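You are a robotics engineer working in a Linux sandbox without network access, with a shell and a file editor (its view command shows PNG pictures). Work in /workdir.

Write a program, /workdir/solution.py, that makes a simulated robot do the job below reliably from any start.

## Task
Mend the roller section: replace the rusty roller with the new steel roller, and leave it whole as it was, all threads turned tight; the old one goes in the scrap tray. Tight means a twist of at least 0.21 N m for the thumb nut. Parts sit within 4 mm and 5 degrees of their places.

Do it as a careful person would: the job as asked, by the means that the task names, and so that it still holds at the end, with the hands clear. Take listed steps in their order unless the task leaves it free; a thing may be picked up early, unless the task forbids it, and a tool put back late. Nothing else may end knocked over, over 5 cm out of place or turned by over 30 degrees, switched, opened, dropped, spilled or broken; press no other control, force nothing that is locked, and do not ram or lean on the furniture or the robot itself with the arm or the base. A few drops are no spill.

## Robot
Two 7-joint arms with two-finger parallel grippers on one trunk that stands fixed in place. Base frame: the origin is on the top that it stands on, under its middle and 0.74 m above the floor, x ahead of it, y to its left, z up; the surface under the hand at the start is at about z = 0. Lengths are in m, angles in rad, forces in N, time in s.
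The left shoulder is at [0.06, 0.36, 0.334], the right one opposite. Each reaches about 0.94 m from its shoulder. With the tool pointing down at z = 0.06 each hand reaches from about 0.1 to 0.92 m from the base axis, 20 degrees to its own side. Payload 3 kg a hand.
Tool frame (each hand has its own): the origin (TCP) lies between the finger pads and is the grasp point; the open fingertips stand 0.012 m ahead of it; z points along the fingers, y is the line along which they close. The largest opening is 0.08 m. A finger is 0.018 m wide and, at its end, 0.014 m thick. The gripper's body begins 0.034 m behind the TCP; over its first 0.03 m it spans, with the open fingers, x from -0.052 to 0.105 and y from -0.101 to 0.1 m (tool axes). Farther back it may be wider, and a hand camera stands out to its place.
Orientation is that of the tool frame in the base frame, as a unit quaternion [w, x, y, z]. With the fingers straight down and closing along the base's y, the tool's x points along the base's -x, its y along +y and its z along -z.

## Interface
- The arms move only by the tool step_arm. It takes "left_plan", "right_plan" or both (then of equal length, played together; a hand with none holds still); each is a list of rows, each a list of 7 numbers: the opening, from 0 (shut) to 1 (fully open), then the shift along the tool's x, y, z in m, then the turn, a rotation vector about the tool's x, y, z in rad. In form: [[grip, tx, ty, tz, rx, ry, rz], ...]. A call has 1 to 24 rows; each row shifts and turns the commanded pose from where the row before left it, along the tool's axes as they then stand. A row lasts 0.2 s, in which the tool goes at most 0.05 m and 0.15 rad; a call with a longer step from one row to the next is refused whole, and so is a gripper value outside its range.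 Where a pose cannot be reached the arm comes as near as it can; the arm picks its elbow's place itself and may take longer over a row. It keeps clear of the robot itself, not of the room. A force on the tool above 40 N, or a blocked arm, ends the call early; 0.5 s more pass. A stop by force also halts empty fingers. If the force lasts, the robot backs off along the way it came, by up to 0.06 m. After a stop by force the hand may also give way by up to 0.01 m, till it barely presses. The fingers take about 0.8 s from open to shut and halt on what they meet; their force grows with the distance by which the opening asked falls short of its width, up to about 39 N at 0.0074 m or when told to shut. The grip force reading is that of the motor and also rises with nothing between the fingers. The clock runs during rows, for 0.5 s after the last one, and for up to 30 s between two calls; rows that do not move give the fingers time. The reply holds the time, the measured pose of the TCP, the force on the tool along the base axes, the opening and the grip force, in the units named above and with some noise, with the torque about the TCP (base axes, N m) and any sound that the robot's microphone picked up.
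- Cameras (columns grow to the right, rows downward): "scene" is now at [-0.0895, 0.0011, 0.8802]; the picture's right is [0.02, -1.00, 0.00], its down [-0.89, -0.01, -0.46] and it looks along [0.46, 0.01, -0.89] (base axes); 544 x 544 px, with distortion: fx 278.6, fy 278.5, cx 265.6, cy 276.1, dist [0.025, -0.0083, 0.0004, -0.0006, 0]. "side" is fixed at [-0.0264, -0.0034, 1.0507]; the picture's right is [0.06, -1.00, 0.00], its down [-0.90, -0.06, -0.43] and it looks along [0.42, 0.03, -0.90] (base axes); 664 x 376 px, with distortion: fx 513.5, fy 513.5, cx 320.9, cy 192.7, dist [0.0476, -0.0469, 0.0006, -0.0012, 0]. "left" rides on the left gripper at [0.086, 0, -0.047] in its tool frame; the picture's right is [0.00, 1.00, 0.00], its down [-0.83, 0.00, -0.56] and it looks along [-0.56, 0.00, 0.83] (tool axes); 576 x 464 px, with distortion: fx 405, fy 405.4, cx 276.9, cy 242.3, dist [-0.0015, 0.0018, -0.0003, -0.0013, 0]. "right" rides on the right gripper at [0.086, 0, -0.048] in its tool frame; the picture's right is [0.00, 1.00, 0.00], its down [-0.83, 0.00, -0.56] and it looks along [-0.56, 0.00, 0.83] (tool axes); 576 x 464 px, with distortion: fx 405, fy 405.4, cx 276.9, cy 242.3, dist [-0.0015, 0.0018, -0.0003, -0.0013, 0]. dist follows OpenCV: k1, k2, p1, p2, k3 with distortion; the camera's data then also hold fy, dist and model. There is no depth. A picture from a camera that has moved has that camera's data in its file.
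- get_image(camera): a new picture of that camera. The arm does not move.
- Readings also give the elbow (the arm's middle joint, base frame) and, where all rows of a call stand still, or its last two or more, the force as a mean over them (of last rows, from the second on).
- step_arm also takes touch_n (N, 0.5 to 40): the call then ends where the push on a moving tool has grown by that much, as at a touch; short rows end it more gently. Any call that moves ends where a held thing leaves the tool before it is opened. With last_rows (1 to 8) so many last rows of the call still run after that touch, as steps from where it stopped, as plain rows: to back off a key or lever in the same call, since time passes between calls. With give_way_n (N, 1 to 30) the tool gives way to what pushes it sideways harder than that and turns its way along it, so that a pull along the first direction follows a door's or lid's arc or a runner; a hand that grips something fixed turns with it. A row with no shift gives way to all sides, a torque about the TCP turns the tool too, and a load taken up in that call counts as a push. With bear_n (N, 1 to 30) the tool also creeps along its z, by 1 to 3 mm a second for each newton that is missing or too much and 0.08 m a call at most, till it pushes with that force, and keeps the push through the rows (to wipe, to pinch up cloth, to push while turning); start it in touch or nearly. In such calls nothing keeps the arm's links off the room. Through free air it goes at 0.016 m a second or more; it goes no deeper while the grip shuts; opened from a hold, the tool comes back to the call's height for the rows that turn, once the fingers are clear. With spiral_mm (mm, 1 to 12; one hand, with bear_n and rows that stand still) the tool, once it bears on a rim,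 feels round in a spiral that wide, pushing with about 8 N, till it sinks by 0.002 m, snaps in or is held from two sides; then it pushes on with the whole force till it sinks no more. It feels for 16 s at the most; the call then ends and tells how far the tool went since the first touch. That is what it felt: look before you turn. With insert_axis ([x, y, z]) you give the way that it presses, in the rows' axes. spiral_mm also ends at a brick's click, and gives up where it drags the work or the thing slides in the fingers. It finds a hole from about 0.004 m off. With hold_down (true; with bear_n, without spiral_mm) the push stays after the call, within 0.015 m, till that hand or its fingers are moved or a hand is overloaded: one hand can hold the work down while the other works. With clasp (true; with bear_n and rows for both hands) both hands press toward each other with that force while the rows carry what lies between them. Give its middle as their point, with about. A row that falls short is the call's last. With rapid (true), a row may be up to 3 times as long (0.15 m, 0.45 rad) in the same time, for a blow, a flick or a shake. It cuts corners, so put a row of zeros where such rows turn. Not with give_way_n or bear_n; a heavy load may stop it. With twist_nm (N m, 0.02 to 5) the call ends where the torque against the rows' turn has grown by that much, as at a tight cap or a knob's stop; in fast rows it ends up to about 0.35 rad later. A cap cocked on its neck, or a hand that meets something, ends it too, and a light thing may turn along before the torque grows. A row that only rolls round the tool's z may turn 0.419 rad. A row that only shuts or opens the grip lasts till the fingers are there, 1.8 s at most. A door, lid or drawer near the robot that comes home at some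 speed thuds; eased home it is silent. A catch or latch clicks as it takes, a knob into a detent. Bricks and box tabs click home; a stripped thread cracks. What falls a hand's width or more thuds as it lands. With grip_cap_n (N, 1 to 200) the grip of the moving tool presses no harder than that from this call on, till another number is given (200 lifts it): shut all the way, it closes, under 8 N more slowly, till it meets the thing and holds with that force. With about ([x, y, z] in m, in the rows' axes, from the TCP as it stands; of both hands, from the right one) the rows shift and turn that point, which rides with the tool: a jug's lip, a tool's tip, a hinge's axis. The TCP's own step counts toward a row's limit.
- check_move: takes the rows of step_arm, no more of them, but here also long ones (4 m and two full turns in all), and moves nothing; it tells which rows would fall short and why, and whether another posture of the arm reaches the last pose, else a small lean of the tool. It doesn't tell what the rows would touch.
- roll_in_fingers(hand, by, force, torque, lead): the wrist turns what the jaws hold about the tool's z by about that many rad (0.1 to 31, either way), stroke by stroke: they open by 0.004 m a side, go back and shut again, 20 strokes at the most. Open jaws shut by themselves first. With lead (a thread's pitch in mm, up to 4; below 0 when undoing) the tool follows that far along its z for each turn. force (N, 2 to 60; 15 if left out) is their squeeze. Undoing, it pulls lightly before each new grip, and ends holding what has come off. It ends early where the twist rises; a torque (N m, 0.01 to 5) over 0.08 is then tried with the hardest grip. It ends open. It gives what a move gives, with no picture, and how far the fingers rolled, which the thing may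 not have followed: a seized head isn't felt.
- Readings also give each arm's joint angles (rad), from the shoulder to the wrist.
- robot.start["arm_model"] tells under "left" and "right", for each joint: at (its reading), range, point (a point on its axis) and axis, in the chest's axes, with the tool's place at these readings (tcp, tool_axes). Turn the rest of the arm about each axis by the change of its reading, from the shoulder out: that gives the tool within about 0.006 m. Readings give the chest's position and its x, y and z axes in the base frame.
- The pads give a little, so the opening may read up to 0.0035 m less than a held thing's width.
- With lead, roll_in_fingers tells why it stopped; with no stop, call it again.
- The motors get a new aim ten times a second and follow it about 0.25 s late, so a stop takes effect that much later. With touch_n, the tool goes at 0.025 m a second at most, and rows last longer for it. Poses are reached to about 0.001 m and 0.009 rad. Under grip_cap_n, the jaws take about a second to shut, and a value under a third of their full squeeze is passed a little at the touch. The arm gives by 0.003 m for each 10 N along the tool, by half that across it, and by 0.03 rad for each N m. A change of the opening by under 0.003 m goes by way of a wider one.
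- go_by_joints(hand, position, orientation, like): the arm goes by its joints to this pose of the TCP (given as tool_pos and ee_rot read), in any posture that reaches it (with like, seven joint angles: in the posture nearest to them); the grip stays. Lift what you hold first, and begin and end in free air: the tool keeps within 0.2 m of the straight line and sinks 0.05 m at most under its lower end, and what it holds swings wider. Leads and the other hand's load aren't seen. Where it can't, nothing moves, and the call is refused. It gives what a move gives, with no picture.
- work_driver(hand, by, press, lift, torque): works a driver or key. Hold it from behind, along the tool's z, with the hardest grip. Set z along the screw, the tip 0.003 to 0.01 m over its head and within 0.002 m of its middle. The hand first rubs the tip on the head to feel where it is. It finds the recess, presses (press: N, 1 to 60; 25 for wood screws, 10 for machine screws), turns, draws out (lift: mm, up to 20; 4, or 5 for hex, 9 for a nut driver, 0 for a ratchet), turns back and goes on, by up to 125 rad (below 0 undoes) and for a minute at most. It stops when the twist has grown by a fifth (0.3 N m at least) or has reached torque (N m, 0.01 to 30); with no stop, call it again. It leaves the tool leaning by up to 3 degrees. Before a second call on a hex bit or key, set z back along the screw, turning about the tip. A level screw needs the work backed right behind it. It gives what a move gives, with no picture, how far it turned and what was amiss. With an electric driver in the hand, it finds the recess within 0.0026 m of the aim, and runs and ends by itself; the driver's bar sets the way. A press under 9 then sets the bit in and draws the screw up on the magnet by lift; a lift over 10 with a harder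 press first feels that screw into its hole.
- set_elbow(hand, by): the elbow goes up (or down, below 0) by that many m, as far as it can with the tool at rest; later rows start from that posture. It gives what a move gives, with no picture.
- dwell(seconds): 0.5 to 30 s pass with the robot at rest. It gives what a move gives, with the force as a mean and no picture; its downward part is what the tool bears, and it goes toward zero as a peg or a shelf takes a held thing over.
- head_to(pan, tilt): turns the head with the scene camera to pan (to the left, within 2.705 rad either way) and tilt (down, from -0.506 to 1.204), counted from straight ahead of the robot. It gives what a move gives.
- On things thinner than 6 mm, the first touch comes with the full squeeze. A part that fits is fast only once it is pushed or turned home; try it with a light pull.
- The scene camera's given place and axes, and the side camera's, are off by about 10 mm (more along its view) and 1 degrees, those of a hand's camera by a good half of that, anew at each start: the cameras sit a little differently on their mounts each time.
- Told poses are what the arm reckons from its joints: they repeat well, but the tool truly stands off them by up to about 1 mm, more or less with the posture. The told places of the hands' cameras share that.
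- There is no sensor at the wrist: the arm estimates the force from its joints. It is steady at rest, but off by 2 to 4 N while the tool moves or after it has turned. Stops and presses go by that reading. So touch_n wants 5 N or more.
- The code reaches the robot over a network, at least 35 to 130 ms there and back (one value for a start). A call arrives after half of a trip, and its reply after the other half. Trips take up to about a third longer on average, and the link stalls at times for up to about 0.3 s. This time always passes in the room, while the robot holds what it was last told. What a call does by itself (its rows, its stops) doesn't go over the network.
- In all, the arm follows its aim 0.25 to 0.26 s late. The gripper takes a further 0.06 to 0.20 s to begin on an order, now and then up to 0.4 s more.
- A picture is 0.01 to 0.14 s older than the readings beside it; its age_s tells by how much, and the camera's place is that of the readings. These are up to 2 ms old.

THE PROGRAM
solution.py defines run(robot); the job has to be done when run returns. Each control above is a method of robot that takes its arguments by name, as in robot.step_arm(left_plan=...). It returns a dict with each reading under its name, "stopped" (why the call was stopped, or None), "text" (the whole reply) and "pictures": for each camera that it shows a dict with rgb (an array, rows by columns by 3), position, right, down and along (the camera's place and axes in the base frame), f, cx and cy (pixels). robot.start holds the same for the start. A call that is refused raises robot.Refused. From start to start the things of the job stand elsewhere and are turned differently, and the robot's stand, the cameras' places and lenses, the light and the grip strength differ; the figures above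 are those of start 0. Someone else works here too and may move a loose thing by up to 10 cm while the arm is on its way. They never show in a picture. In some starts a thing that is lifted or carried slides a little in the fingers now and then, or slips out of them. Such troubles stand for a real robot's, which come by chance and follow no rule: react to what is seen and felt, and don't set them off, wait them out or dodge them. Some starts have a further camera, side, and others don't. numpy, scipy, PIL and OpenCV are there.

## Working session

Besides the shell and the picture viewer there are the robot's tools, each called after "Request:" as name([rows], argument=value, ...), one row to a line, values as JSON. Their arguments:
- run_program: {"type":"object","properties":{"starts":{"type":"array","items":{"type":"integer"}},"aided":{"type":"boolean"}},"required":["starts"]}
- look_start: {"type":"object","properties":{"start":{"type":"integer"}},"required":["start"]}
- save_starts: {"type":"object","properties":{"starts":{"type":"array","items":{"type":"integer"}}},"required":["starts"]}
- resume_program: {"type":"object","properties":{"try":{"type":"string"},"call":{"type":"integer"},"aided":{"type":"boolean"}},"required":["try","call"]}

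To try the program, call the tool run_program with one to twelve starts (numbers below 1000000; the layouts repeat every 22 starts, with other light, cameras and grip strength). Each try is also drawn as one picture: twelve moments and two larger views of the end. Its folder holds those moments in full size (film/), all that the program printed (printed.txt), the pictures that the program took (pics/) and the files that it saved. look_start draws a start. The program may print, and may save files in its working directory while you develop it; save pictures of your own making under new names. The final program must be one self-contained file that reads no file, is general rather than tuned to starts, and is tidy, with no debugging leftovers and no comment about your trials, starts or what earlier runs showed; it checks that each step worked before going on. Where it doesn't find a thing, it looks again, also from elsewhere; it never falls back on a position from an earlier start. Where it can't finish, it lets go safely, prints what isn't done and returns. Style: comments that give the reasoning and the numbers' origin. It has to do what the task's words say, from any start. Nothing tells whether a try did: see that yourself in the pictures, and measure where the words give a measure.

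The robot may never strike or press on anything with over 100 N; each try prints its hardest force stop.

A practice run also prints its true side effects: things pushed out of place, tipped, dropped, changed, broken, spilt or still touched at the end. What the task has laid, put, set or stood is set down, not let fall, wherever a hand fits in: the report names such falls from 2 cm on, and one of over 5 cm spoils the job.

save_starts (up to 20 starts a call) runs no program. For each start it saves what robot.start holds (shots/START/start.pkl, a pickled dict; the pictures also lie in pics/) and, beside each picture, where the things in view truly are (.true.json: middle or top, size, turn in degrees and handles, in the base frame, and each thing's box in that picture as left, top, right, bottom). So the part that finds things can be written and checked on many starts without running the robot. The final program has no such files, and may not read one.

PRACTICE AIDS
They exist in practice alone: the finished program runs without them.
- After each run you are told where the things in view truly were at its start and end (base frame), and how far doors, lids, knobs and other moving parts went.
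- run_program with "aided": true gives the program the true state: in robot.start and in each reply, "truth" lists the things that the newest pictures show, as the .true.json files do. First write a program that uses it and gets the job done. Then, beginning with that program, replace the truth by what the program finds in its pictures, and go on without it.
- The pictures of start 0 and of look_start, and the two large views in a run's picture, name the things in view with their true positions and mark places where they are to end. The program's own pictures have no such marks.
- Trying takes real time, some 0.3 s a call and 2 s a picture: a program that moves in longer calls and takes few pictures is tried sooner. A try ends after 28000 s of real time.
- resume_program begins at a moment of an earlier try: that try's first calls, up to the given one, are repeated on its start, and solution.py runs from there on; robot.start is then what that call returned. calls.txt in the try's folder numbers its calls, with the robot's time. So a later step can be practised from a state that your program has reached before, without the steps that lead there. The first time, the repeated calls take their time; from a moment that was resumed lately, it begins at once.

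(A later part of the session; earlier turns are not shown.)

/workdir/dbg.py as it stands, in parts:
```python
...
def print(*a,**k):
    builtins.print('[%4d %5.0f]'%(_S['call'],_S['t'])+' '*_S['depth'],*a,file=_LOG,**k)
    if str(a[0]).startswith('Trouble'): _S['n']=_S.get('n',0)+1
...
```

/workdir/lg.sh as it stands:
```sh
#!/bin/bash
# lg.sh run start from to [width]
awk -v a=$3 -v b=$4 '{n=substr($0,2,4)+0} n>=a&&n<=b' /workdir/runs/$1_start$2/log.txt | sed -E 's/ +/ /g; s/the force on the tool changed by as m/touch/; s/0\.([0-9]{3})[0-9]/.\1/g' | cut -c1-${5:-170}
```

```bash
cd /workdir/src; cat c_vision.py; cat ../fv.py; cat ../t21.py; ls ../runs | tail -12
```

```text
REACHES = (30, 20, 12, 8, 5, 3, 2.5, 2)  # how many pixels from the outline an edge is looked for, round by round


class View:
    """One picture and the camera that took it."""

    def __init__(self, picture, mount, hidden_by=()):
        u, _, v = np.linalg.svd(np.array([picture['right'], picture['down'], picture['along']]).T)
        self.told_axes, self.told_eye = u @ v, np.array(picture['position'], float)
        self.told = pose_of(self.told_eye, self.told_axes)
        self.focal = np.array([picture['f'], picture.get('fy', picture['f'])])
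        self.centre = np.array([picture['cx'], picture['cy']])
        self.dist = picture.get('dist', np.zeros(5))
        self.size = np.array(picture['rgb'].shape[1::-1])
        self.hidden_by = list(hidden_by)
        self.set_mount(mount)
        rgb = self.rgb = picture['rgb'].astype(np.float32)
        red, green, blue = cv2.split(cv2.GaussianBlur(rgb, (0, 0), 0.8))
        self.channels = {'light': (red + green + blue) / 3,
                         'yellow': (red + green) / 2 - blue,
                         'red': red - green}

    def set_mount(self, mount):
        """mount: the camera's true shift and turn from its told place, in its own axes."""
        self.eye = self.told_eye + self.told_axes @ mount[:3]
        self.axes = self.told_axes @ turn(mount[3:])

    def within(self, pose):
        """The same view, reckoned in the axes of that pose."""
        view, back = copy.copy(self), inverse(pose)
        view.eye, view.axes = point(back, self.eye), rotation(back) @ self.axes
        view.hidden_by = [(parts, compose(back, theirs)) for parts, theirs in self.hidden_by]
        return view

    def project(self, points):
        """Pixels of the points, and which of them lie in front of the lens."""
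        local = (points - self.eye) @ self.axes
        x, y = (local[:, :2] / np.maximum(local[:, 2:], 1e-4)).T
        r2 = np.minimum(x * x + y * y, 3.0)
        k1, k2, p1, p2, k3 = self.dist
        radial = 1 + r2 * (k1 + r2 * (k2 + r2 * k3))
        bent = np.c_[x * radial + 2 * p1 * x * y + p2 * (r2 + 2 * x * x),
                     y * radial + 2 * p2 * x * y + p1 * (r2 + 2 * y * y)]
        return bent * self.focal + self.centre, (x * x + y * y < 25) & (local[:, 2] > 0.005)

    def inside(self, pixels, border=3):
        return ((pixels > border) & (pixels < self.size - 1 - border)).all(axis=1)

    def covered(self, places):
        """Which places lie behind something else."""
        found = np.zeros(len(places), bool)
        for parts, pose in self.hidden_by:
            found |= hidden(self.eye, places, parts, pose)
        return found

    def sample(self, image, pixels):
        pixels = pixels.astype(np.float32)
        return cv2.remap(image, pixels[..., 0], pixels[..., 1], cv2.INTER_LINEAR, borderMode=cv2.BORDER_REPLICATE)

    def from_above(self, middle, half, cell):
        """The level square about middle as a camera at the same place, looking straight down, would see it."""
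        count = int(round(half / cell))
        steps = np.arange(-count, count + 1) * cell
        x, y = np.meshgrid(steps, -steps)
        places = np.c_[x.ravel(), y.ravel(), 0 * x.ravel()] + middle
        pixels, ahead = self.project(places)
        shown = ahead & self.inside(pixels)
        shown[shown] = ~self.covered(places[shown])
        blur = 0.3 * cell * self.focal[0] / np.linalg.norm(middle - self.eye)
        picture = dict(rgb=self.sample(cv2.GaussianBlur(self.rgb, (0, 0), blur), pixels.reshape(*x.shape, 2)),
                       position=self.eye, right=[1, 0, 0], down=[0, -1, 0], along=[0, 0, -1],
                       f=(self.eye[2] - middle[2]) / cell,
                       cx=count + (self.eye[0] - middle[0]) / cell, cy=count - (self.eye[1] - middle[1]) / cell)
        above = View(picture, np.zeros(6))
        above.places, above.shown = places.reshape(*x.shape, 3), shown.reshape(x.shape)
        return above


def hidden(eye, points, parts, pose):
    """Which points have a solid part between them and the eye."""
    axes = rotation(pose)
    eye, rays = (eye - pose[:3]) @ axes, (points - eye) @ axes
    found = np.zeros(len(points), bool)
    for part in parts:
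        if part.planes is not None:
            # Shrunk by 0.4 mm, so that a part does not hide its own outline.
            gap = part.planes[:, :3] @ eye + part.planes[:, 3] + 0.0004
            slope = rays @ part.planes[:, :3].T
            cut = -gap / np.where(slope == 0, 1e-12, slope)
            enter = np.where(slope < 0, cut, 0).max(axis=1)
            found |= enter < np.minimum(np.where(slope >= 0, cut, 1).min(axis=1), 1)
    return found


def outline(view, parts, pose, spacing=5.0, whole=False):
    """Points on the parts' visible outlines: place, pixel, outward normal in the picture, part."""
    rows = []
    for index, part in enumerate(parts):
        rim = part.rim(view, pose) if part.channels else []
        if len(rim) < 2:
            continue
        side = np.diff(view.project(rim)[0], axis=0)
        length = np.hypot(*side.T) + 1e-9
        ends = np.cumsum(length)
        count = max(int(ends[-1] / spacing), 8)
        at = (np.arange(count) + 0.5) * ends[-1] / count
        k = np.searchsorted(ends, at)
        share = ((at - ends[k]) / length[k] + 1)[:, None]
        # Evenly spaced in the picture means evenly spaced in inverse depth.
        near, far = (1 / ((rim[i] - view.eye) @ view.axes[:, 2:]) for i in (k, k + 1))
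        share = share * far / (share * far + (1 - share) * near)
        places = rim[k] + share * (rim[k + 1] - rim[k])
        rows.append(np.c_[places, side[k, 1] / length[k], -side[k, 0] / length[k], np.full(count, index)])
    rows = np.vstack(rows) if rows else np.zeros((0, 6))
    pixels = view.project(rows[:, :3])[0]
    rows, pixels = rows[view.inside(pixels) | whole], pixels[view.inside(pixels) | whole]
    keep = ~hidden(view.eye, rows[:, :3], parts, pose) & ~view.covered(rows[:, :3])
    return rows[keep, :3], pixels[keep], rows[keep, 3:5], rows[keep, 5].astype(int)


def edge_offsets(view, parts, pixels, normals, which, reach):
    """How far out along each normal the nearest sharp step lies, in pixels (nan: none)."""
    steps = np.arange(-reach - 4, reach + 4.01, 0.5)
    offsets = np.full(len(pixels), np.nan)
    tangents = normals[:, ::-1] * [1, -1]
    for index in np.unique(which):
        part, rows = parts[index], which == index
        line = pixels[rows, None] + steps[:, None] * normals[rows, None]
        profile = np.array([sum(view.sample(view.channels[name], line + k * tangents[rows, None]) for k in (-1.5, 0, 1.5)) / 3
                            for name in part.channels])
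        fall = (profile[..., :-4] - profile[..., 4:]) / 2
        # Shading and highlights on steel change smoothly: take off the slope 2.5 px to either side.
        sharp = fall[..., 5:-5] - (fall[..., :-10] + fall[..., 10:]) / 2
        fall, at = fall[..., 5:-5], steps[7:-7]
        sign = part.sign or np.sign(fall)
        strength = np.minimum(sign * fall, 2 * sign * sharp).max(axis=0)
        score = np.sqrt(np.maximum(strength, 0)) * np.exp(-0.5 * (at / reach) ** 2)
        peak = (strength[:, 1:-1] >= strength[:, :-2]) & (strength[:, 1:-1] > strength[:, 2:])
        best = np.argmax(score[:, 1:-1] * peak, axis=1) + 1
        n = np.arange(len(best))
        a, b, c = (strength[n, best + k] for k in (-1, 0, 1))
        fine = 0.25 * (a - c) / np.minimum(a - 2 * b + c, -1e-6)
        offsets[rows] = np.where(peak[n, best - 1] & (b > 1.5), at[best] + fine, np.nan)
    return offsets


def fit(views, parts, pose, slack, mount=None, mount_slack=None, reaches=REACHES, trace=None):
    """Move the pose (and the camera's mount, if given) till the outlines lie on the pictures' edges.

    slack: how far each number may be expected to stray from its first value.
    Returns the pose, the mount and the share of the outline that lies within 1.5 px of an edge.
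    Short outlines count for more in it: a long edge alone would fit many a thing.
    """
    first = np.r_[pose, np.zeros(6) if mount is None else mount]
    stiffness = 1 / np.r_[slack, np.zeros(6) if mount is None else mount_slack].clip(1e-7) ** 2
    state, share = first.copy(), 0.0
    for reach in reaches:
        pose, slopes, misses, worths = state[:6], [], [], []
        hinges = np.c_[rotation(pose)[:, 0], heading(pose[5] + np.pi / 2), UP]
        for view in views:
            if mount is not None:
                view.set_mount(state[6:])
            places, pixels, normals, which = outline(view, parts, pose)
            misses.append(edge_offsets(view, parts, pixels, normals, which, reach))
            worths.append(1 / np.sqrt(np.bincount(which)[which]))
            local = (places - view.eye) @ view.axes
            pull = normals * view.focal / local[:, 2:]
            pull = np.c_[pull, -(pull * local[:, :2]).sum(axis=1) / local[:, 2]]
            world = pull @ view.axes.T
            slopes.append(np.c_[world, np.cross(places - pose[:3], world) @ hinges, -pull, -np.cross(local, pull)])
            if trace is not None and reach == reaches[-1]:
                trace.append((view, places, pixels, normals, which, misses[-1]))
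        slope, miss, worth = np.vstack(slopes), np.concatenate(misses), np.concatenate(worths)
        found = np.isfinite(miss)
        if found.sum() < 8:
            return first[:6], first[6:], 0.0
        slope, miss, step = slope[found], miss[found], np.zeros(12)
        for width in reach * np.array([1, 0.6, 0.4, 0.3, 0.3]):
            # Neighbouring points err together, so each counts as if good to 2 px only.
            weight = 0.25 / (1 + ((miss - slope @ step) / width) ** 2) ** 2
            step = np.linalg.solve((slope.T * weight) @ slope + np.diag(stiffness),
                                   slope.T @ (weight * miss) + stiffness * (first - state))
        state += step
        share = worth[found] @ (abs(miss - slope @ step) < 1.5) / worth.sum()
    return state[:6], state[6:], share


def refine(view, parts, guess, slack):
    """The best of several fits: (share, pose). A long reach mends a poor guess, but may lose a good one."""
    best = 0.0, guess
    for skip in (4, 2, 0):
        pose, _, share = fit([view], parts, guess, slack, reaches=REACHES[skip:])
        best = max(best, (share, pose), key=first_of)
        if share > 0.9:
            break
    return best


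def search(view, parts, middle, half, yaws, cell, count=12):
    """The level poses about middle at which the outline best matches the picture's edges: (score, pose)."""
    reach = int(max(np.hypot(*part.corners[:, :2].T).max() for part in parts) * 1.3 / cell) + 4
    rise = np.median([part.corners[:, 2].mean() for part in parts if part.channels]) * UP
    above = view.from_above(middle + rise, half + reach * cell, cell)
    shown = cv2.erode(above.shown.astype(np.uint8), np.ones((5, 5)))
    edges = {}
    for name, image in above.channels.items():
        slope = (cv2.Sobel(image, cv2.CV_32F, 1, 0) + 1j * cv2.Sobel(image, cv2.CV_32F, 0, 1)) / 8
        # Steps of over some 4 grey levels a cell count alike; the bench's streaks are weaker.
        edges[name] = -slope / (abs(slope) + 4) * shown
    centre = above.project((middle + rise)[None])[0][0]
    best, best_yaw = np.full(shown.shape, -1.0), np.zeros(shown.shape)
    for yaw in yaws:
        _, pixels, normals, which = outline(above, parts, level(middle, yaw), 1.0, whole=True)
        columns, rows = np.clip(np.round(pixels - centre).astype(int) + reach, 0, 2 * reach).T
        kernels = {}
        for index in np.unique(which):
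            part, chosen = parts[index], which == index
            normal = normals[chosen] @ [1, 1j]
            kernel = kernels.setdefault((part.channels[0], part.sign == 0), np.zeros((2 * reach + 1,) * 2, complex))
            # Doubling the angles makes a step count alike in either sense.
            np.add.at(kernel, (rows[chosen], columns[chosen]), part.sign * normal if part.sign else normal ** 2)
        score = 0
        for (channel, either), kernel in kernels.items():
            edge = edges[channel] ** 2 / (abs(edges[channel]) + 1e-6) if either else edges[channel]
            for half_of in (np.real, np.imag):
                score += cv2.filter2D(half_of(edge).astype(np.float32), -1, half_of(kernel).astype(np.float32) / len(which))
        best_yaw[score > best] = yaw
        best = np.maximum(best, score)
    best, best_yaw, places = (a[reach:-reach, reach:-reach] for a in (best.astype(np.float32), best_yaw, above.places))
    peaks = np.argwhere(best == cv2.dilate(best, np.ones((7, 7))))
    peaks = peaks[np.argsort(-best[tuple(peaks.T)])[:count]]
    return [(best[r, c], level(places[r, c] - rise, best_yaw[r, c])) for r, c in peaks]


def colour(view, places):
    """Median hue (degrees), saturation and brightness of the picture at these places."""
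    pixels, ahead = view.project(places)
    pixels = pixels[ahead & view.inside(pixels)]
    if not len(pixels):
        return np.full(3, np.nan)
    rgb = np.median(view.sample(view.rgb, pixels[None]), axis=1, keepdims=True)
    hue, saturation, brightness = cv2.cvtColor(rgb.astype(np.float32), cv2.COLOR_RGB2HSV)[0, 0]
    return np.array([wrap(hue, 360), saturation, brightness])


def not_bench(view):
    """The places where the head camera sees anything but bare bench."""
    above = view.from_above(BENCH, 0.8, 0.005)
    light = above.channels['light'] + 10
    shade = np.log(cv2.GaussianBlur(light, (0, 0), 0.7))
    slope = np.hypot(cv2.Sobel(shade, cv2.CV_32F, 1, 0), cv2.Sobel(shade, cv2.CV_32F, 0, 1)) / 8
    tint = np.dstack([above.channels[name] / light for name in ('yellow', 'red')])
    # Most of what lies near the middle is bench. The limits are about twice its streaks and shading.
    near = np.linalg.norm(above.places - BENCH, axis=2) < 0.45
    odd = ((slope > 0.035) | (np.linalg.norm(tint - np.median(tint[near], axis=0), axis=2) > 0.1)
           | (abs(shade - np.median(shade[near])) > 0.35) | ~above.shown)
    _, patch, stats, _ = cv2.connectedComponentsWithStats(odd.astype(np.uint8))
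    return above.places[odd & (stats[patch, cv2.CC_STAT_AREA] > 12)]
import pickle,json,glob,sys,time
import numpy as np,cv2
from mont import mont
for f in sorted(glob.glob('/workdir/src/*.py')): exec(open(f).read())
np.set_printoptions(precision=4,suppress=True,linewidth=200)
NAMES=['frame','tray','old','new','nut0','nut1','keeper0','keeper1']
def load(d):
    F=pickle.load(open(d+'/fits.pkl','rb'))
    for f in F: f['dir']=d; f['name']=NAMES[f['thing'][0]] if f['thing'] else '?'
    return F
def picture(d,call,cam):
    calls=[int(l.split()[0]) for l in open(d+'/calls.txt') if 'get_image' in l]
    pics=sorted((p for p in glob.glob(d+'/pics/*.png') if '/000_' not in p),key=lambda p:int(p.split('/')[-1].split('_')[0]))
    p=pics[calls.index(call)]; assert cam in p
    j=json.load(open(p[:-4]+'.json')); j['rgb']=cv2.imread(p)[...,::-1].copy()
    return j
def partsof(f,i):
    return [bare_frame_parts(f['idle']) if f['idle'] else whole_frame_parts(),tray_parts(),roller_parts(),roller_parts(),nut_parts(),nut_parts(),keeper_parts(),keeper_parts()][i]
def view_of(f,occl=True):
    v=View(picture(f['dir'],*f['shot']),f['mount']); v.hand=compose(v.told,f['in_camera'])
    fingers=[Part(box([0,s*(f['gap']/2+0.016),0.011],[0.026,0.03,0.05])) for s in (-1,1)]
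    v.hidden_by.append((fingers,v.hand)); i=f['thing'][0]
    if f['by']=='check_hold': return v.within(v.hand)
    if f['held'] is not None: v.hidden_by.append((partsof(f,f['held']),compose(v.hand,f['in_hand'])))
    if f['idle'] and occl: v.hidden_by+=[(partsof(f,k),p) for k,p in enumerate(f['poses']) if p is not None and k not in (i,1,f['held'])]
    return v
def draw(view,parts,pose,sc=1,crop=None):
    places,pixels,normals,which=outline(view,parts,pose); miss=edge_offsets(view,parts,pixels,normals,which,2)
    im=cv2.resize(view.rgb.astype(np.uint8),None,fx=sc,fy=sc,interpolation=cv2.INTER_CUBIC)
    for p,m in zip(pixels,miss):
        c=(0,255,0) if abs(m)<0.7 else (0,120,255) if abs(m)<1.5 else (255,0,0) if np.isfinite(m) else (255,0,255)
        cv2.circle(im,tuple(np.round(((p+0.5)*sc-0.5)*16).astype(int)),20,c,-1,cv2.LINE_AA,4)
    if crop:
        c=np.clip((view.project(pose[None,:3])[0][0]*sc).astype(int),crop,np.array(im.shape[1::-1])-crop); im=im[c[1]-crop:c[1]+crop,c[0]-crop:c[0]+crop].copy()
    return im
def label(im,t): cv2.putText(im,t,(3,14),0,0.5,(0,255,255),1); return im
def best_per_shot(F):
    B={}
    for f in F:
        k=(f['dir'],f['shot'],f['name'])
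        if k not in B or f['out'][2]>B[k]['out'][2]: B[k]=f
    return list(B.values())
def truth_of(f,name,near):
    N={'new':'steel roller','old':'rusty roller','frame':'roller section frame','tray':'scrap tray','nut':'thumb nut','keeper':'yellow keeper bar'}[name.rstrip('01')]
    T=[t for t in f['truth'] if t['name']==N and 'centre' in t]
    if not T: return None
    t=min(T,key=lambda t:np.linalg.norm(np.array(t['centre'])-near[:3]))
    yaw=np.radians(t['yaw']+(90 if name.rstrip('01') in('frame','keeper') else 0)); yaw=near[5]+wrap(yaw-near[5],np.pi)
    return np.r_[np.array(t['centre'])*([1,1,0] if name=='frame' else 1),0,0,yaw],t['tilt']
def per(v,parts,pose):
    _,px,n,w=outline(v,parts,pose); m=edge_offsets(v,parts,px,n,w,2)
    return ' '.join('%d:%d/%d'%(i,(abs(m[w==i])<1.5).sum(),(w==i).sum()) for i in np.unique(w))
from fv import *
ims=[]
for d,call,name in (('016_start111',171,'keeper'),('016_start122',387,'new'),('016_start122',423,'frame'),('016_start122',426,'frame')):
    F=[f for f in load('runs/'+d) if f['shot'][0]==call and f['name'].startswith(name)]
    f=F[0]; v=view_of(f); parts=partsof(f,f['thing'][0]); tr,_=truth_of(f,f['name'],f['guess'])
    for R in (WIDE,(12,8,5,3,2.5,2),(5,3,2.5,2)):
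        p,_,s=fit([v],parts,f['guess'],f['slack'],reaches=R); print(d,call,R,round(s,2),((p-tr)*1000).round(1))
    ims.append(label(draw(v,parts,p),d+' %d'%call))
cv2.imwrite('v/a.png',np.vstack([np.hstack(ims[:2]),np.hstack(ims[2:])])[...,::-1])
016_start131
017_start110
018_start110
019_start126
020_start132
020_start134
020_start135
020_start136
020_start140
020_start143
020_start144
020_start151
```

```bash
cd /workdir; ./lg.sh 020 132 315 345 190 | grep -v unreach; echo ......; ./lg.sh 020 132 500 600 170 | grep -v unreach
```

```text
[ 316 602] measure new roller 0.90 [ .273 .343 .028 0. -.001 1.8955] d [ 1.8 1.2 5.3 0. 10.2 2.3] ERR [ 0.3 -1.1 0.5] -0.4 tilt 0 | 0:62/62 2:60/61 3:43/43 5:41/63
[ 325 611] grasp new roller [ .289 .296 .033 -.001 -.001 1.8946] hold 0.05 gap .039 F 34.1
[ 330 620] check_hold new roller False 0.47 [50. 0. -5. 0. -1.8 0. ] ERR [-0.2 -0.2 8.8] 0.2 tilt 8 | 0:6/25 2:8/28 3:41/65 5:49/90
[ 330 620] Trouble: the new roller sits badly in the fingers.
[ 330 620] recover right
[ 331 621] put_on new roller right
[ 334 623] check_hold new roller False 0.45 [50. 0. -5. 0. -1.8 0. ] ERR [ 0.3 -0.7 8.2] -0.3 tilt 8 | 0:7/25 2:9/27 3:43/65 5:45/90
[ 334 623] Trouble: the new roller sits badly in the fingers.
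[ 334 623] recover right
[ 335 625] park right
[ 335 625] free_spots new roller [ 0.415 -0.28 1.7393] room 0.090
[ 339 637] stop: touch z .026 F [0.5, -0.5, -2.9] grip .039 33.6
[ 340 638] stop: touch z .026 F [-1.9, -0.2, -4.2] grip .039 34.0
[ 342 641] put_on new roller right
[ 345 645] measure new roller 0.96 [ .415 -0.295 .019 -.000 .001 1.3455] d [-0.4 0.4 -1.1 0. -2.5 -1.5] ERR [ 0.2 -0. -0.2] 0.1 tilt 0 | 0:68/68 1:15/15 2:71/71 3:15/15 4:9/11 5:9/11
......
[ 500 910] roll 31 18.5 7 z .084
[ 503 977] roll 21.3 15.708 6 z .081
[ 506 1007] roll 5.6 2.356 3 the twist at the wrist rose to the torque asked for z .081
[ 509 1021] roll 3.3 0.017 2 the twist at the wrist rose to the torque asked for z .080
[ 514 1027] measure thumb nut 0.93 [ .374 -.097 .071 -.003 .000 0.183 ] d [-0.1 0.2 -0.3 -3.2 -2.3 0. ] ERR [ 0.1 0.3 -0.2] 0.0 tilt 0 | 0:51/57 1:15/15
[ 514 1027] confirm thumb nut off [-0.1 0.2 -0.3 -3.2 -2.3]
[ 514 1027] put_on thumb nut left
[ 517 1031] measure thumb nut 0.91 [ .399 .289 .006 -.009 .001 1.3054] d [-0.1 -0.2 -0.3 -3.5 0.1 0. ] ERR [ 0.4 -0.1 -1.2] 0.0 tilt 0 | 0:39/43 1:11/12
[ 520 1034] measure thumb nut 0.91 [ .399 .289 .007 -.010 .004 1.3054] d [ 0.1 0.1 0.5 -1.2 3.3 0. ] ERR [ 0.5 -0.1 -0.7] 0.0 tilt 0 | 0:61/64 1:14/17
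[ 534 1047] grasp thumb nut [ .402 .285 .016 .002 -.000 -.985] hold -0.005 gap .028 F 33.4
[ 539 1055] check_hold thumb nut True 0.92 [-5.1 0.1 -8.8 -0.1 -1.7 -0. ] ERR [-0.3 -0.3 0.4] 0.0 tilt 0 | 0:75/83 1:20/21
[ 540 1055] measure frame 0.88 [ .354 .014 0. -.000 .002 .181] d [ 1. 0.3 -0.1 0.1 0.3 -1.9] ERR [0.2 0.5 0. ] 0.4 tilt 0 | 6:47/47 7:10/15 8:13/14 10:5/5 12:9/10 13:0/2 
[ 543 1060] stop: touch z .088 F [-0.3, 1.9, 1.6] grip .028 33.9
[ 544 1060] stop: touch z .088 F [-0.5, 0.0, 1.2] grip .028 34.1
[ 544 1060] seat thumb nut off [-0.1 0.2 7.4]
[ 544 1060] screw_on thumb nut left
[ 548 1072] roll 31 1.484 2 the force on the tool passed its limit at 40 N (the readings z .092
[ 551 1101] roll 31 4.747 3 the force on the tool passed its limit at 40 N (the readings z .090
[ 554 1129] roll 31 5.341 3 the force on the tool passed its limit at 43 N (the readings z .090
[ 557 1134] roll 28.3 0.0 0 the grip shut on nothing z .086
[ 560 1138] roll 28.3 0.0 0 the grip shut on nothing z .086
[ 563 1143] roll 28.3 0.0 0 the grip shut on nothing z .085
[ 566 1147] roll 28.3 0.0 0 the grip shut on nothing z .086
[ 569 1151] roll 28.3 0.0 0 the grip shut on nothing z .086
[ 572 1155] roll 28.3 0.0 0 the grip shut on nothing z .086
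[ 575 1160] roll 28.3 0.0 0 the jaws are shut, and hold nothing z .085
[ 575 1160] Trouble: the nut does not get tight.
[ 575 1160] recover left
[ 577 1163] put_on thumb nut left
[ 580 1165] measure thumb nut 0.10 [ .334 .126 .072 -.000 .003 .181] d [ 0.7 0.2 0.3 -0.3 0.4 0. ] ERR [ 13.5 -12.1 -4.8] 0.0 tilt 0 | 0:6/57 1:1/15
[ 580 1165] best_fit thumb nut 0.80 [ .321 0.139 .076 -.000 -.001 0. ] ERR [ 0.2 0. -0.2] 0.0 tilt 0
[ 583 1168] measure thumb nut 0.93 [ 0.321 .139 .077 -.004 -.001 -0. ] d [-0.2 0.5 0.3 -3.3 -0.3 -0. ] ERR [-0. 0.6 0.1] 0.0 tilt 0 | 0:59/64 1:16/17
[ 590 1175] grasp thumb nut [ .324 .136 .086 -.001 -.000 -.700] hold -0.005 gap .028 F 33.8
[ 591 1176] stop: touch z .087 F [-6.8, 4.5, 16.5] grip .028 34.1
[ 592 1177] stop: touch z .087 F [-10.6, 4.7, 18.4] grip .028 33.9
[ 592 1177] Trouble: the thumb nut is stuck.
[ 592 1177] recover left
[ 594 1180] put_on thumb nut left
[ 597 1182] measure thumb nut 0.81 [ .321 .139 .076 -.005 -.001 -0. ] d [ 0.2 -0.1 -0.2 -1.3 0. -0. ] ERR [ 0.2 0.5 -0.1] 0.0 tilt 0 | 0:52/57 1:11/15
[ 600 1184] measure thumb nut 0.94 [ .320 .139 .077 -.006 .001 -0. ] d [-0.3 0.2 0.4 -1.3 3.3 -0. ] ERR [-0.1 0.6 0.3] 0.0 tilt 0 | 0:60/64 1:16/17
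```

```bash
cd /workdir; ls runs/020_start132 runs/020_start132/film; sed -n 543,556p runs/020_start132/calls.txt | cut -c1-330; grep -n "^\[ 54[5-9]\|^\[ 55[0-4]" runs/020_start132/log.txt | cut -c1-300; ls runs/020_start132/*.txt; head -c 1500 runs/020_start132/printed.txt
```

```text
runs/020_start132:
calls.txt
film
film.png
fits.pkl
log.txt
pics
printed.txt
solution.py

runs/020_start132/film:
00_0s.png
01_49s.png
02_89s.png
03_129s.png
04_192s.png
05_272s.png
06_338s.png
07_473s.png
08_654s.png
09_808s.png
10_1031s.png
11_1198s.png
543 1059.5 s step_arm
544 1060.4 s step_arm
545 1063.5 s step_arm
546 1064.6 s step_arm
547 1065.4 s step_arm
548 1071.9 s roll_in_fingers
549 1073.0 s step_arm
550 1073.8 s step_arm
551 1100.7 s roll_in_fingers
552 1101.9 s step_arm
553 1102.7 s step_arm
554 1129.3 s roll_in_fingers
555 1130.4 s step_arm
556 1131.3 s step_arm
139:[ 548  1072]     roll 31 1.484 2 the force on the tool passed its limit at 40 N (the readings z 0.0925
140:[ 551  1101]     roll 31 4.747 3 the force on the tool passed its limit at 40 N (the readings z 0.0909
141:[ 554  1129]     roll 31 5.341 3 the force on the tool passed its limit at 43 N (the readings z 0.0904
runs/020_start132/calls.txt
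runs/020_start132/log.txt
runs/020_start132/printed.txt
[ 330   620] Trouble: the new roller sits badly in the fingers.
[ 334   623] Trouble: the new roller sits badly in the fingers.
[ 575  1160] Trouble: the nut does not get tight.
[ 592  1177] Trouble: the thumb nut is stuck.
[ 616  1198] Trouble: the thumb nut is stuck.
[ 616  1198] Not done: ABORT
[ 616  1198] END cpu 80
```

```bash
cd /workdir; cat > solution.py <<'EOF'
import numpy as np
def run(robot):
    s=robot.start
    for k in ('left_tool_pos','left_ee_rot','left_joint angles','left_elbow','left_finger_gap','left_wrist_force'): print(k,s[k])
    print([ (t['name'],t.get('centre'),t.get('yaw')) for t in s.get('truth',[]) if 'nut' in t['name'] or 'frame' in t['name']])
    print(s['arm_model']['left']['range'])
    r=robot.roll_in_fingers(hand='left',by=31,force=30,torque=0.32,lead=1.25)
    print(r['text'])
    r=robot.get_image(camera='left')
    print([ (t['name'],t.get('centre'),t.get('yaw')) for t in r.get('truth',[]) if 'nut' in t['name'] or 'frame' in t['name']])
EOF
```

```text
(no output)
```

Request:
resume_program(try="020_start132", call=547, aided=true)

```text
start 132: the program ran to its end; ended at 1072 s after 2 calls; force stops 1, the hardest at 40 N; side effects: rs nut0 is still touched; picture: runs/021_start132/film.png
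truly, at the start (base frame, m): roller section frame middle [0.354, 0.014, 0.039], turned -80.0 degrees; steel roller middle [0.244, -0.006, 0.045], turned -80.0 degrees; steel roller middle [0.273, 0.345, 0.028], turned -71.0 degrees; steel roller middle [0.391, 0.021, 0.045], turned -80.0 degrees; steel roller middle [0.465, 0.034, 0.045], turned -80.0 degrees; yellow keeper bar middle [0.334, 0.127, 0.057], turned -80.0 degrees; yellow keeper bar middle [0.374, -0.098, 0.057], turned -80.0 degrees; thumb nut middle [0.334, 0.127, 0.072], turned -80.0 degrees; thumb nut middle [0.374, -0.098, 0.072], turned -80.0 degrees; rusty roller middle [0.317, 0.008, 0.045], turned -80.0 degrees; scrap tray top [0.265, -0.315, 0.004], turned -90.0 degrees; leaflet middle [0.695, -0.045, 0.133], turned -91.0 degrees; safety goggles middle [0.68, -0.52, 0.037], turned -65.0 degrees; tool box lid middle [0.689, 0.47, 0.167], turned to -0.0 degrees (shut 0.0, open 105.0); scrap tray middle [0.265, -0.315, 0.02], turned -90.0 degrees; roller cradle middle [0.273, 0.345, 0.01], turned -71.0 degrees
truly, at the end (base frame, m): roller section frame middle [0.35, 0.02, 0.039], turned -78.0 degrees; steel roller middle [0.24, -0.004, 0.045], turned -78.0 degrees; steel roller middle [0.313, 0.012, 0.045], turned -78.0 degrees; steel roller middle [0.386, 0.027, 0.045], turned -78.0 degrees; steel roller middle [0.46, 0.042, 0.045], turned -78.0 degrees; yellow keeper bar middle [0.326, 0.131, 0.057], turned -78.0 degrees; yellow keeper bar middle [0.373, -0.092, 0.057], turned -78.0 degrees; thumb nut middle [0.326, 0.131, 0.079], turned -136.0 degrees; thumb nut middle [0.373, -0.092, 0.072], turned -54.0 degrees; rusty roller middle [0.265, -0.316, 0.024], turned -90.0 degrees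; scrap tray top [0.265, -0.315, 0.004], turned -90.0 degrees; roller cradle middle [0.273, 0.345, 0.01], turned -71.0 degrees; leaflet middle [0.695, -0.045, 0.133], turned -91.0 degrees
truly, parts that move: tool box lid turns from 0 (shut) to 105 (open) degrees: -0 at the start, -0 to -0 on the way, -0 at the end
left_tool_pos [0.3329, 0.1261, 0.0882]
left_ee_rot [-0.002, 0.613, 0.79, -0.001]
left_joint angles [-1.194, -0.124, 2.005, 2.831, 0.417, 0.286, -0.908]
left_elbow [0.1031, 0.2641, 0.643]
left_finger_gap 0.0425
left_wrist_force [0.3, -2.9, -1.5]
[('roller section frame', [0.354, 0.014, 0.039], -80.0), ('thumb nut', [0.334, 0.127, 0.079], -33.0), ('thumb nut', [0.374, -0.098, 0.072], -55.0)]
[[-2.86234, 2.86234], [-1.72788, 1.72788], [-2.86234, 2.86234], [0.10472, 3.03687], [-2.86234, 2.86234], [-0.57596, 3.12414], [-3.64774, 2.07694]]
t: 1071.9
left_tool_pos: [0.3263, 0.1313, 0.0924]
left_ee_rot: [0.0, 1.0, -0.012, -0.001]
left_wrist_force: [0.7, -3.8, -0.9]
left_torque: [0.25, 0.13, -0.34]
left_finger_gap: 0.0282
left_finger_force: 28.6
left_joint angles: [-1.29, -0.017, 2.016, 2.873, 0.066, 0.264, -2.503]
left_elbow: [0.12, 0.2999, 0.649]
right_tool_pos: [-0.5538, -0.6141, 0.35]
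right_ee_rot: [-0.002, 0.833, 0.554, 0.0]
right_wrist_force: [3.9, 5.6, 1.4]
right_torque: [-0.75, 0.07, -0.24]
right_finger_gap: 0.0357
right_finger_force: 0.2
right_joint angles: [-2.691, 0.351, -0.066, 1.548, 0.019, 1.241, -0.794]
right_elbow: [-0.11, -0.4359, 0.6031]
chest position: [0.0, -0.0001, 0.3339]
chest axes: [[1.0, 0.0, 0.0], [0.0, 1.0, 0.0], [0.0, 0.0, 1.0]]
head pan, tilt: [0.0, 1.098]
stops so far: 1, the hardest at 40 N
stopped: the force on the tool passed its limit at 40 N (the readings are from after the stop); the commanded pose is now the measured one
fingers rolled: 1.484
strokes: 2
[('roller section frame', [0.35, 0.02, 0.039], -78.0), ('thumb nut', [0.326, 0.131, 0.079], -136.0), ('thumb nut', [0.373, -0.092, 0.072], -54.0)]
```

```bash
cd /workdir; ./lg.sh 020 140 195 252 150 | awk '/unreach/{n++; if(n>3) next} {print}'; echo ....144; ./lg.sh 020 144 372 400 150 | grep -v unreach;  ./lg.sh 020 144 560 640 170 | grep -v unreach
```

```text
[ 209 469] park left
[ 209 469] free_spots thumb nut [0.4 0.545 1.5416] room 0.075
[ 210 469] unreachable left [ 0.4 0.545 0.016 0. -0.001 1.542]
[ 211 469] unreachable left [ 0.4 0.545 0.016 0. -0.001 1.542]
[ 212 469] unreachable left [ 0.4 0.545 0.016 0. -0.001 1.542]
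[ 245 469] Trouble: the left arm does not reach there.
[ 245 469] recover left
[ 246 474] take_off thumb nut left
[ 246 474] park left
[ 246 474] free_spots thumb nut [0.4 0.545 1.5416] room 0.075
....144
[ 373 753] wary leg left [ 0.29 0.05 0.12 -0. -0. -4.55]
[ 374 757] wary leg left [ 0.29 0.05 0.12 -0. -0. -4.55]
[ 375 758] wary leg left [ 0.29 0.05 0.12 -0. -0. -4.55]
[ 377 759] check_hold new roller True 0.99 [50.2 0.2 -4.7 0. 3.2 -1.8] ERR [-0.2 0.1 0.5] 0.3 tilt 0 | 0:32/32 2:33/33 3:56/56 5:72/75
[ 378 759] measure frame 0.92 [ 0.312 .149 -.000 .000 -.000 0.165 ] d [ 0.3 -0.2 -0.1 0.4 -0.1 1.1] ERR [ 1. -0.1 -0.1] -0.5 tilt 0 | 0:24/25 2:3/5 3:
[ 386 772] stop: touch z .049 F [1.9, 1.8, 2.0] grip .039 33.9
[ 387 773] stop: touch z .049 F [-1.6, -1.4, -5.1] grip .039 33.8
[ 387 773] seat new roller off [-0.1 0.6 0.4]
[ 392 778] measure new roller 0.95 [ .275 .143 .045 -.003 .001 1.7342] d [ 0.9 0.2 0.2 0. 3.9 -3.3] ERR [ 0.3 -0.3 0.5] -0.6 tilt 0 | 0:62/62 1:11/11 
[ 392 778] confirm new roller off [-0.1 -0.4 0.6 -2.7 2.3]
[ 392 778] put_on keeper left
[ 395 784] Trouble: the left arm fell short.
[ 395 784] recover left
[ 397 786] put_on keeper left
[ 562 1128] measure thumb nut 0.93 [ 0.34 .350 .007 -.004 -.010 -1.0983] d [-1.3 0.2 0.6 0.6 -5.2 0. ] ERR [-0. 0.7 -0.8] 0.0 tilt 0 | 0:55/59 1:14/15
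[ 572 1138] grasp thumb nut [ .341 .346 .016 -.001 -.008 -1.1621] hold -0.005 gap .028 F 34.1
[ 574 1142] Trouble: the thumb nut is not in the fingers.
[ 574 1142] recover right
[ 576 1144] put_on thumb nut right
[ 580 1151] measure thumb nut 0.00 [ .339 .350 .007 0. 0. -1.1621] d [0. 0. 0. 0. 0. 0.] ERR [60.5 41.7 -0.5] 0.0 tilt 180 | 
[ 580 1151] best_fit thumb nut 0.63 [ .279 .307 .005 -.000 -.000 0. ] ERR [ 0.2 -1.3 -2.8] 0.0 tilt 180
[ 583 1154] measure thumb nut 0.74 [ .279 .309 .005 -.000 -.000 -0. ] d [ 0.7 2.1 0.6 -0.3 -0.1 -0. ] ERR [ 0.9 0.9 -2.2] 0.0 tilt 180 | 0:7/13 1:8/8
[ 583 1154] best_fit thumb nut 0.74 [ .280 .310 0.005 -.000 -.000 -0. ] ERR [ 1.1 1.4 -3. ] 0.0 tilt 180
[ 584 1154] wary leg right [ 0.24 0.18 0.32 -0. 0. 1.25]
[ 585 1156] wary leg right [ 0.24 0.18 0.32 -0. 0. 1.25]
[ 586 1156] wary leg right [ 0.26 0.25 0.32 -0. 0. 1.25]
[ 587 1160] wary leg right [0.28 0.31 0.32 0. 0. 1.25]
[ 588 1164] wary leg right [0.28 0.31 0.05 0. 0. 1.25]
[ 591 1176] wary leg right [0.28 0.31 0.05 0. 0. 1.25]
[ 593 1177] measure thumb nut 0.69 [.278 .309 .002 .000 .001 0. ] d [-1.2 -0.5 -3.1 1.3 1.4 0. ] ERR [-0.3 0.3 -5.2] 0.0 tilt 180 | 0:24/27 1:3/9
[ 600 1184] stop: touch z .029 F [0.7, 0.2, 0.6] grip .043 0.1
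[ 601 1185] stop: touch z .029 F [-0.2, -0.3, 0.1] grip .043 0.1
[ 601 1185] Trouble: the hand met something on its way to the thumb nut.
[ 601 1185] recover right
[ 603 1189] put_on thumb nut right
[ 604 1189] wary leg right [ 0.28 0.31 0.11 -0. -0. 1.25]
[ 605 1190] wary leg right [ 0.28 0.31 0.32 -0. -0. 1.25]
[ 607 1199] wary leg right [ 0.26 0.25 0.32 -0. -0. 1.25]
[ 608 1203] wary leg right [0.24 0.18 0.32 0. 0. 1.26]
[ 609 1206] wary leg right [0.24 0.18 0.32 0. 0. 1.26]
[ 610 1207] wary leg right [0.24 0.18 0.32 0. 0. 1.26]
[ 612 1208] measure thumb nut 0.78 [.280 0.311 .003 .000 .001 0. ] d [ 1.4 1.7 0.4 -0.3 0. -0. ] ERR [ 1.1 2. -4.8] 0.0 tilt 180 | 0:8/13 1:8/8
[ 612 1208] best_fit thumb nut 0.17 [ .267 0.395 .002 .000 .000 -0. ] ERR [-11.9 86. -5.1] 0.0 tilt 180
[ 613 1208] wary leg right [ 0.24 0.18 0.32 -0.01 0.01 1.26]
[ 614 1210] wary leg right [ 0.24 0.18 0.32 -0.01 0.01 1.26]
[ 615 1210] wary leg right [ 0.26 0.25 0.32 -0. 0. 1.26]
[ 616 1214] wary leg right [0.28 0.32 0.32 0. 0. 1.25]
[ 617 1217] wary leg right [0.28 0.32 0.05 0. 0. 1.25]
[ 620 1230] wary leg right [0.28 0.32 0.05 0. 0. 1.25]
[ 622 1231] measure thumb nut 0.00 [ .278 .310 0.002 -.000 .002 0. ] d [-1.2 -0.4 -1.2 -1.4 0.9 0. ] ERR [-0.2 1.7 -6. ] 0.0 tilt 180 | 0:23/27 1:1/9
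[ 622 1231] Trouble: the thumb nut is no longer where it was.
[ 622 1231] recover right
[ 624 1234] put_on thumb nut right
[ 625 1234] wary leg right [ 0.28 0.32 0.11 -0. -0. 1.25]
[ 626 1235] wary leg right [ 0.28 0.32 0.32 -0. -0. 1.25]
[ 628 1245] wary leg right [ 0.26 0.25 0.32 -0. -0. 1.25]
[ 629 1248] wary leg right [0.24 0.19 0.32 0. 0. 1.25]
[ 630 1252] wary leg right [0.24 0.19 0.32 0. 0. 1.25]
[ 631 1252] wary leg right [0.24 0.19 0.32 0. 0. 1.25]
[ 633 1253] measure thumb nut 0.69 [.280 0.312 .002 .000 .001 0. ] d [ 0.5 0.9 -0.4 -0.1 -0. 0. ] ERR [ 1.6 3. -5.2] 0.0 tilt 180 | 0:7/13 1:7/8
[ 633 1253] best_fit thumb nut 0.74 [ .280 0.312 .002 -.000 0. 0. ] ERR [ 1.5 3. -5.3] 0.0 tilt 180
[ 634 1253] wary leg right [ 0.24 0.19 0.32 0. -0. 1.25]
[ 635 1255] wary leg right [ 0.24 0.19 0.32 0. -0. 1.25]
[ 636 1256] wary leg right [ 0.26 0.25 0.32 0. -0. 1.25]
[ 637 1259] wary leg right [0.28 0.32 0.32 0. 0. 1.25]
[ 638 1263] wary leg right [0.28 0.32 0.05 0. 0. 1.25]
```

```bash
cd /workdir; ./lg.sh 020 134 190 222 170 | grep -v unreach; echo ....135;  ./lg.sh 020 135 186 225 170 | grep -v unreach | grep -v wary; cat lay.py | head -20
```

```text
[ 198 448] park right
[ 198 448] free_spots thumb nut [0.235 0.17 4.8213] room 0.069
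[ 200 452] SOUND heard: thud
[ 201 453] stop: the held thing left the tool; the com z .114 F [2.1, 1.6, -0.2] grip 0.0 26.8
[ 201 453] Trouble: the part slipped out of the fingers.
[ 201 453] recover right
[ 203 455] take_off thumb nut right
[ 207 464] measure thumb nut 0.00 [ .226 .162 .000 .000 -.000 4.8228] d [-8.4 -7.7 -6.7 0.2 -0.2 0. ] ERR [-0.3 0.6 -7.2] 0.0 tilt 0 | 0:16/18 1:8/8
[ 207 464] best_fit thumb nut 0.94 [ .225 .159 .005 -.001 .000 0. ] ERR [-1.1 -2.1 -2.4] 0.0 tilt 0
[ 210 469] measure thumb nut 0.98 [ .227 .161 .007 -.001 -.000 -0. ] d [ 1.3 1.5 2.2 -0. -0.6 -0. ] ERR [ 0.2 -0.6 -0.2] 0.0 tilt 0 | 0:67/69 1:18/18
[ 215 475] stop: touch z .020 F [1.1, -1.2, 2.4] grip 0.043 0.0
[ 216 476] stop: touch z .020 F [-2.9, 1.1, 1.0] grip 0.043 0.2
[ 216 476] Trouble: the hand met something on its way to the thumb nut.
[ 216 476] recover right
[ 218 480] take_off thumb nut right
[ 221 482] measure thumb nut 0.96 [ .226 .161 .007 .002 -0.002 -0. ] d [-0.4 -0.2 -0.6 3.6 -1.8 -0. ] ERR [-0.3 -0.9 -0.7] 0.0 tilt 0 | 0:42/45 1:12/12
....135
[ 194 430] park right
[ 194 430] free_spots thumb nut [0.235 0.32 2.4251] room 0.072
[ 196 435] stop: the held thing left the tool; the com z .115 F [0.0, 0.9, -1.3] grip 0.0 27.5
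[ 196 435] SOUND heard: thud
[ 196 435] Trouble: the part slipped out of the fingers.
[ 196 435] recover right
[ 198 436] take_off thumb nut right
[ 201 442] measure thumb nut 0.00 [.267 .255 .007 0. 0. 4.3886] d [0. 0. 0. 0. 0. 0.] ERR [110.9 31.8 -0.5] 0.0 tilt 0 | 
[ 201 442] best_fit thumb nut 0.80 [ .155 .224 .006 -.000 .000 0. ] ERR [-1.5 0.8 -1.8] 0.0 tilt 0
[ 204 445] measure thumb nut 0.74 [ .156 .224 .006 -.000 .000 0. ] d [ 0.9 0. -0.1 0. -0.2 0. ] ERR [-0.6 0.8 -1.9] 0.0 tilt 0 | 0:16/16 1:0/2
[ 204 445] best_fit thumb nut 0.74 [ .156 .225 .005 -.000 .000 -0. ] ERR [-0.8 1.2 -2.5] 0.0 tilt 0
[ 210 448] measure thumb nut 0.00 [ .156 .224 .006 -.000 .000 0. ] d [0. 0. 0. 0. 0. 0.] ERR [-0.6 0.8 -1.9] 0.0 tilt 0 | 
[ 210 448] Trouble: the thumb nut is no longer where it was.
[ 210 448] recover right
[ 212 452] take_off thumb nut right
[ 215 454] measure thumb nut 1.00 [.156 0.225 .005 .000 0. 0. ] d [-0.2 0.2 -0.3 0.4 -0.3 0. ] ERR [-0.8 1. -2.1] 0.0 tilt 0 | 0:15/15
[ 221 457] measure thumb nut 0.00 [.156 0.225 .005 .000 0. 0. ] d [0. 0. 0. 0. 0. 0.] ERR [-0.8 1. -2.1] 0.0 tilt 0 | 
[ 221 457] Trouble: the thumb nut is no longer where it was.
[ 221 457] recover right
[ 223 460] take_off thumb nut right
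import json,glob,pickle,numpy as np
def things(s):
    th={}
    for f in glob.glob(f'shots/{s}/pics/*.true.json'):
        for t in json.load(open(f))['things']:
            if 'centre' in t: th[(t['name'],tuple(t['centre']))]=t
    return list(th.values())
def layout(s):
    T=things(s)+ (things(s+22) if s+22<40 else [])
    g=lambda n:[t for t in T if t['name']==n]
    fr=g('roller section frame'); tr=[t for t in T if 'tray' in t['name']]
    nw=[t for t in g('steel roller') if t['centre'][2]<0.04]
    return fr[0] if fr else None,tr[0] if tr else None,nw[0] if nw else None,T
if __name__=='__main__':
    for s in range(22):
        fr,tr,nw,T=layout(s)
        st=pickle.load(open(f'shots/{s}/start.pkl','rb'))
        f=lambda t: None if t is None else (t['centre'],t['yaw'])
        print(s,'F',f(fr),'T',f(tr),'N',f(nw),st['chest position'],np.round(st['arm_model']['left']['point'][1],3))
    print(sorted({t['name'] for s in range(40) for t in things(s)}))
```

View /workdir/runs/020_start135/film.png

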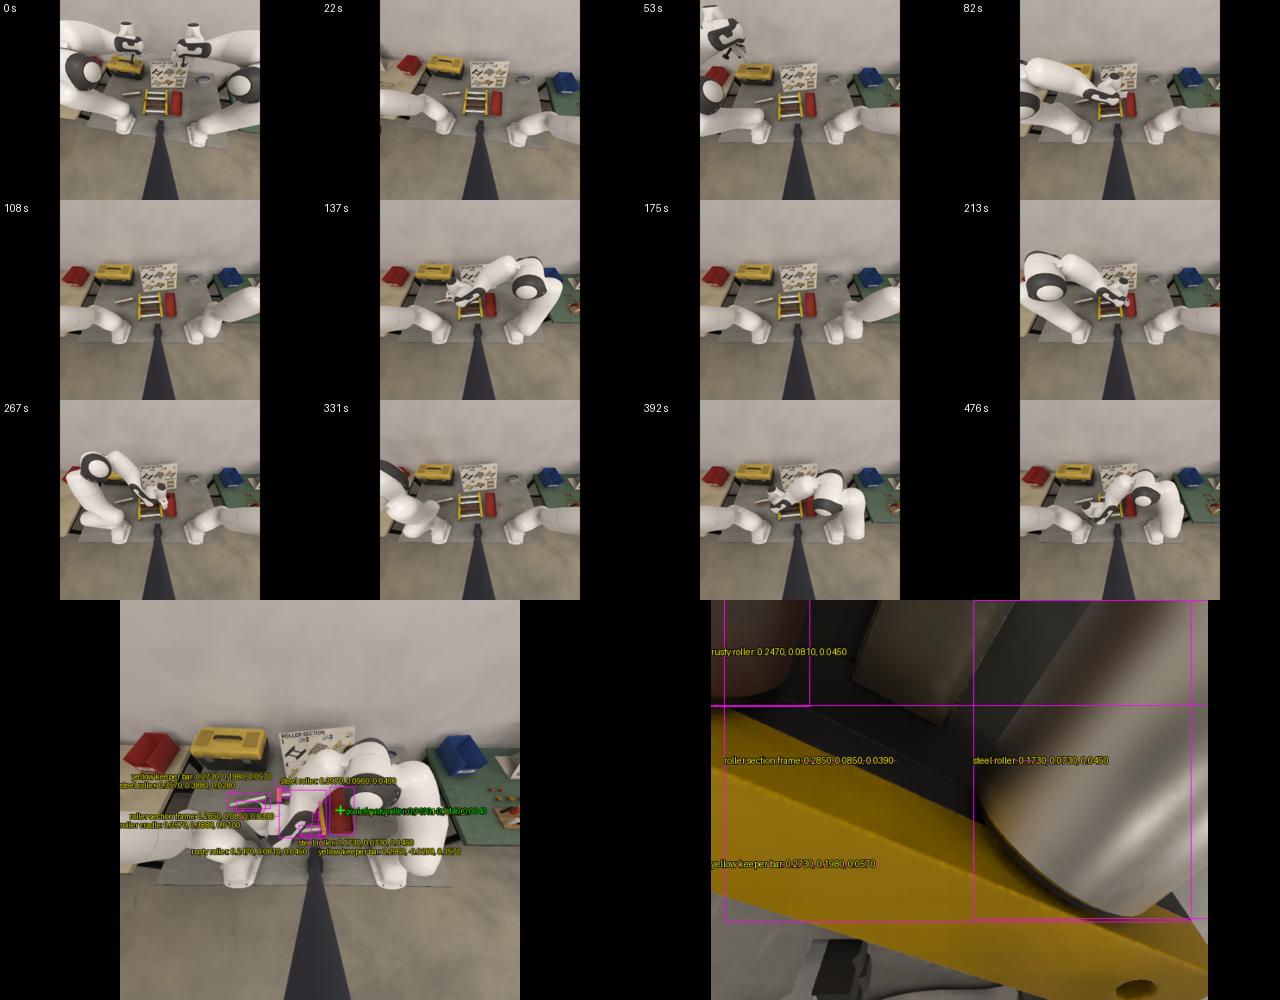

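```bash
cd /workdir; for d in runs/0*; do f=$d/log.txt; [ -f $f ] || f=$d/printed.txt; n=$(grep -n -m1 -E "left the tool|not in the fingers|slipped" $f | cut -d: -f1); tot=$(grep -E "take_off|put_on|scrap" $f | wc -l); if [ -n "$n" ]; then echo "$d steps $tot: $(head -$n $f | grep -E 'take_off|put_on|scrap ' | tail -1 | sed -E 's/ +/ /g' | cut -c1-50) | $(sed -n ${n}p $f | sed -E 's/ +/ /g'| cut -c1-90)"; else echo "$d steps $tot"; fi; done | tail -42
```

```text
runs/009_start0 steps 0
runs/010_start1 steps 0
runs/010_start13 steps 0
runs/010_start19 steps 0
runs/010_start21 steps 0
runs/010_start4 steps 0
runs/010_start5 steps 0
runs/011_start1 steps 1
runs/011_start11 steps 1
runs/011_start13 steps 1
runs/011_start4 steps 1
runs/012_start1 steps 0
runs/013_start1 steps 0
runs/013_start13 steps 0
runs/014_start0 steps 18
runs/014_start19 steps 15
runs/015_start0 steps 12
runs/015_start1 steps 12
runs/015_start11 steps 29
runs/015_start12 steps 16
runs/015_start19 steps 9: [ 156 291] take_off thumb nut left | [ 187 336] stop: stopped in row 3 (right hand): the held thing left the tool; the commande
runs/015_start4 steps 15
runs/016_start110 steps 17
runs/016_start111 steps 17
runs/016_start114 steps 10
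runs/016_start121 steps 12: [ 158 288] take_off thumb nut right | [ 219 410] stop: the held thing left the tool; the com z 0.1155 F [-0.6, -1.1, -0.5] grip 
runs/016_start122 steps 12
runs/016_start126 steps 16
runs/016_start129 steps 16: [ 159 318] take_off thumb nut left | [ 218 434] stop: the held thing left the tool; the com z 0.1143 F [2.2, 0.8, -0.7] grip 0.
runs/016_start131 steps 15
runs/017_start110 steps 0
runs/018_start110 steps 0
runs/019_start126 steps 0
runs/020_start132 steps 17
runs/020_start134 steps 8: [ 141 330] take_off thumb nut left | [ 201 453] stop: the held thing left the tool; the com z 0.1147 F [2.1, 1.6, -0.2] grip 0.
runs/020_start135 steps 9: [ 143 324] take_off thumb nut left | [ 196 435] stop: the held thing left the tool; the com z 0.1150 F [0.0, 0.9, -1.3] grip 0.
runs/020_start136 steps 13
runs/020_start140 steps 6
runs/020_start143 steps 12
runs/020_start144 steps 17: [ 555 1117] put_on thumb nut right | [ 574 1142] Trouble: the thumb nut is not in the fingers.
runs/020_start151 steps 13
runs/021_start132 steps 0
```

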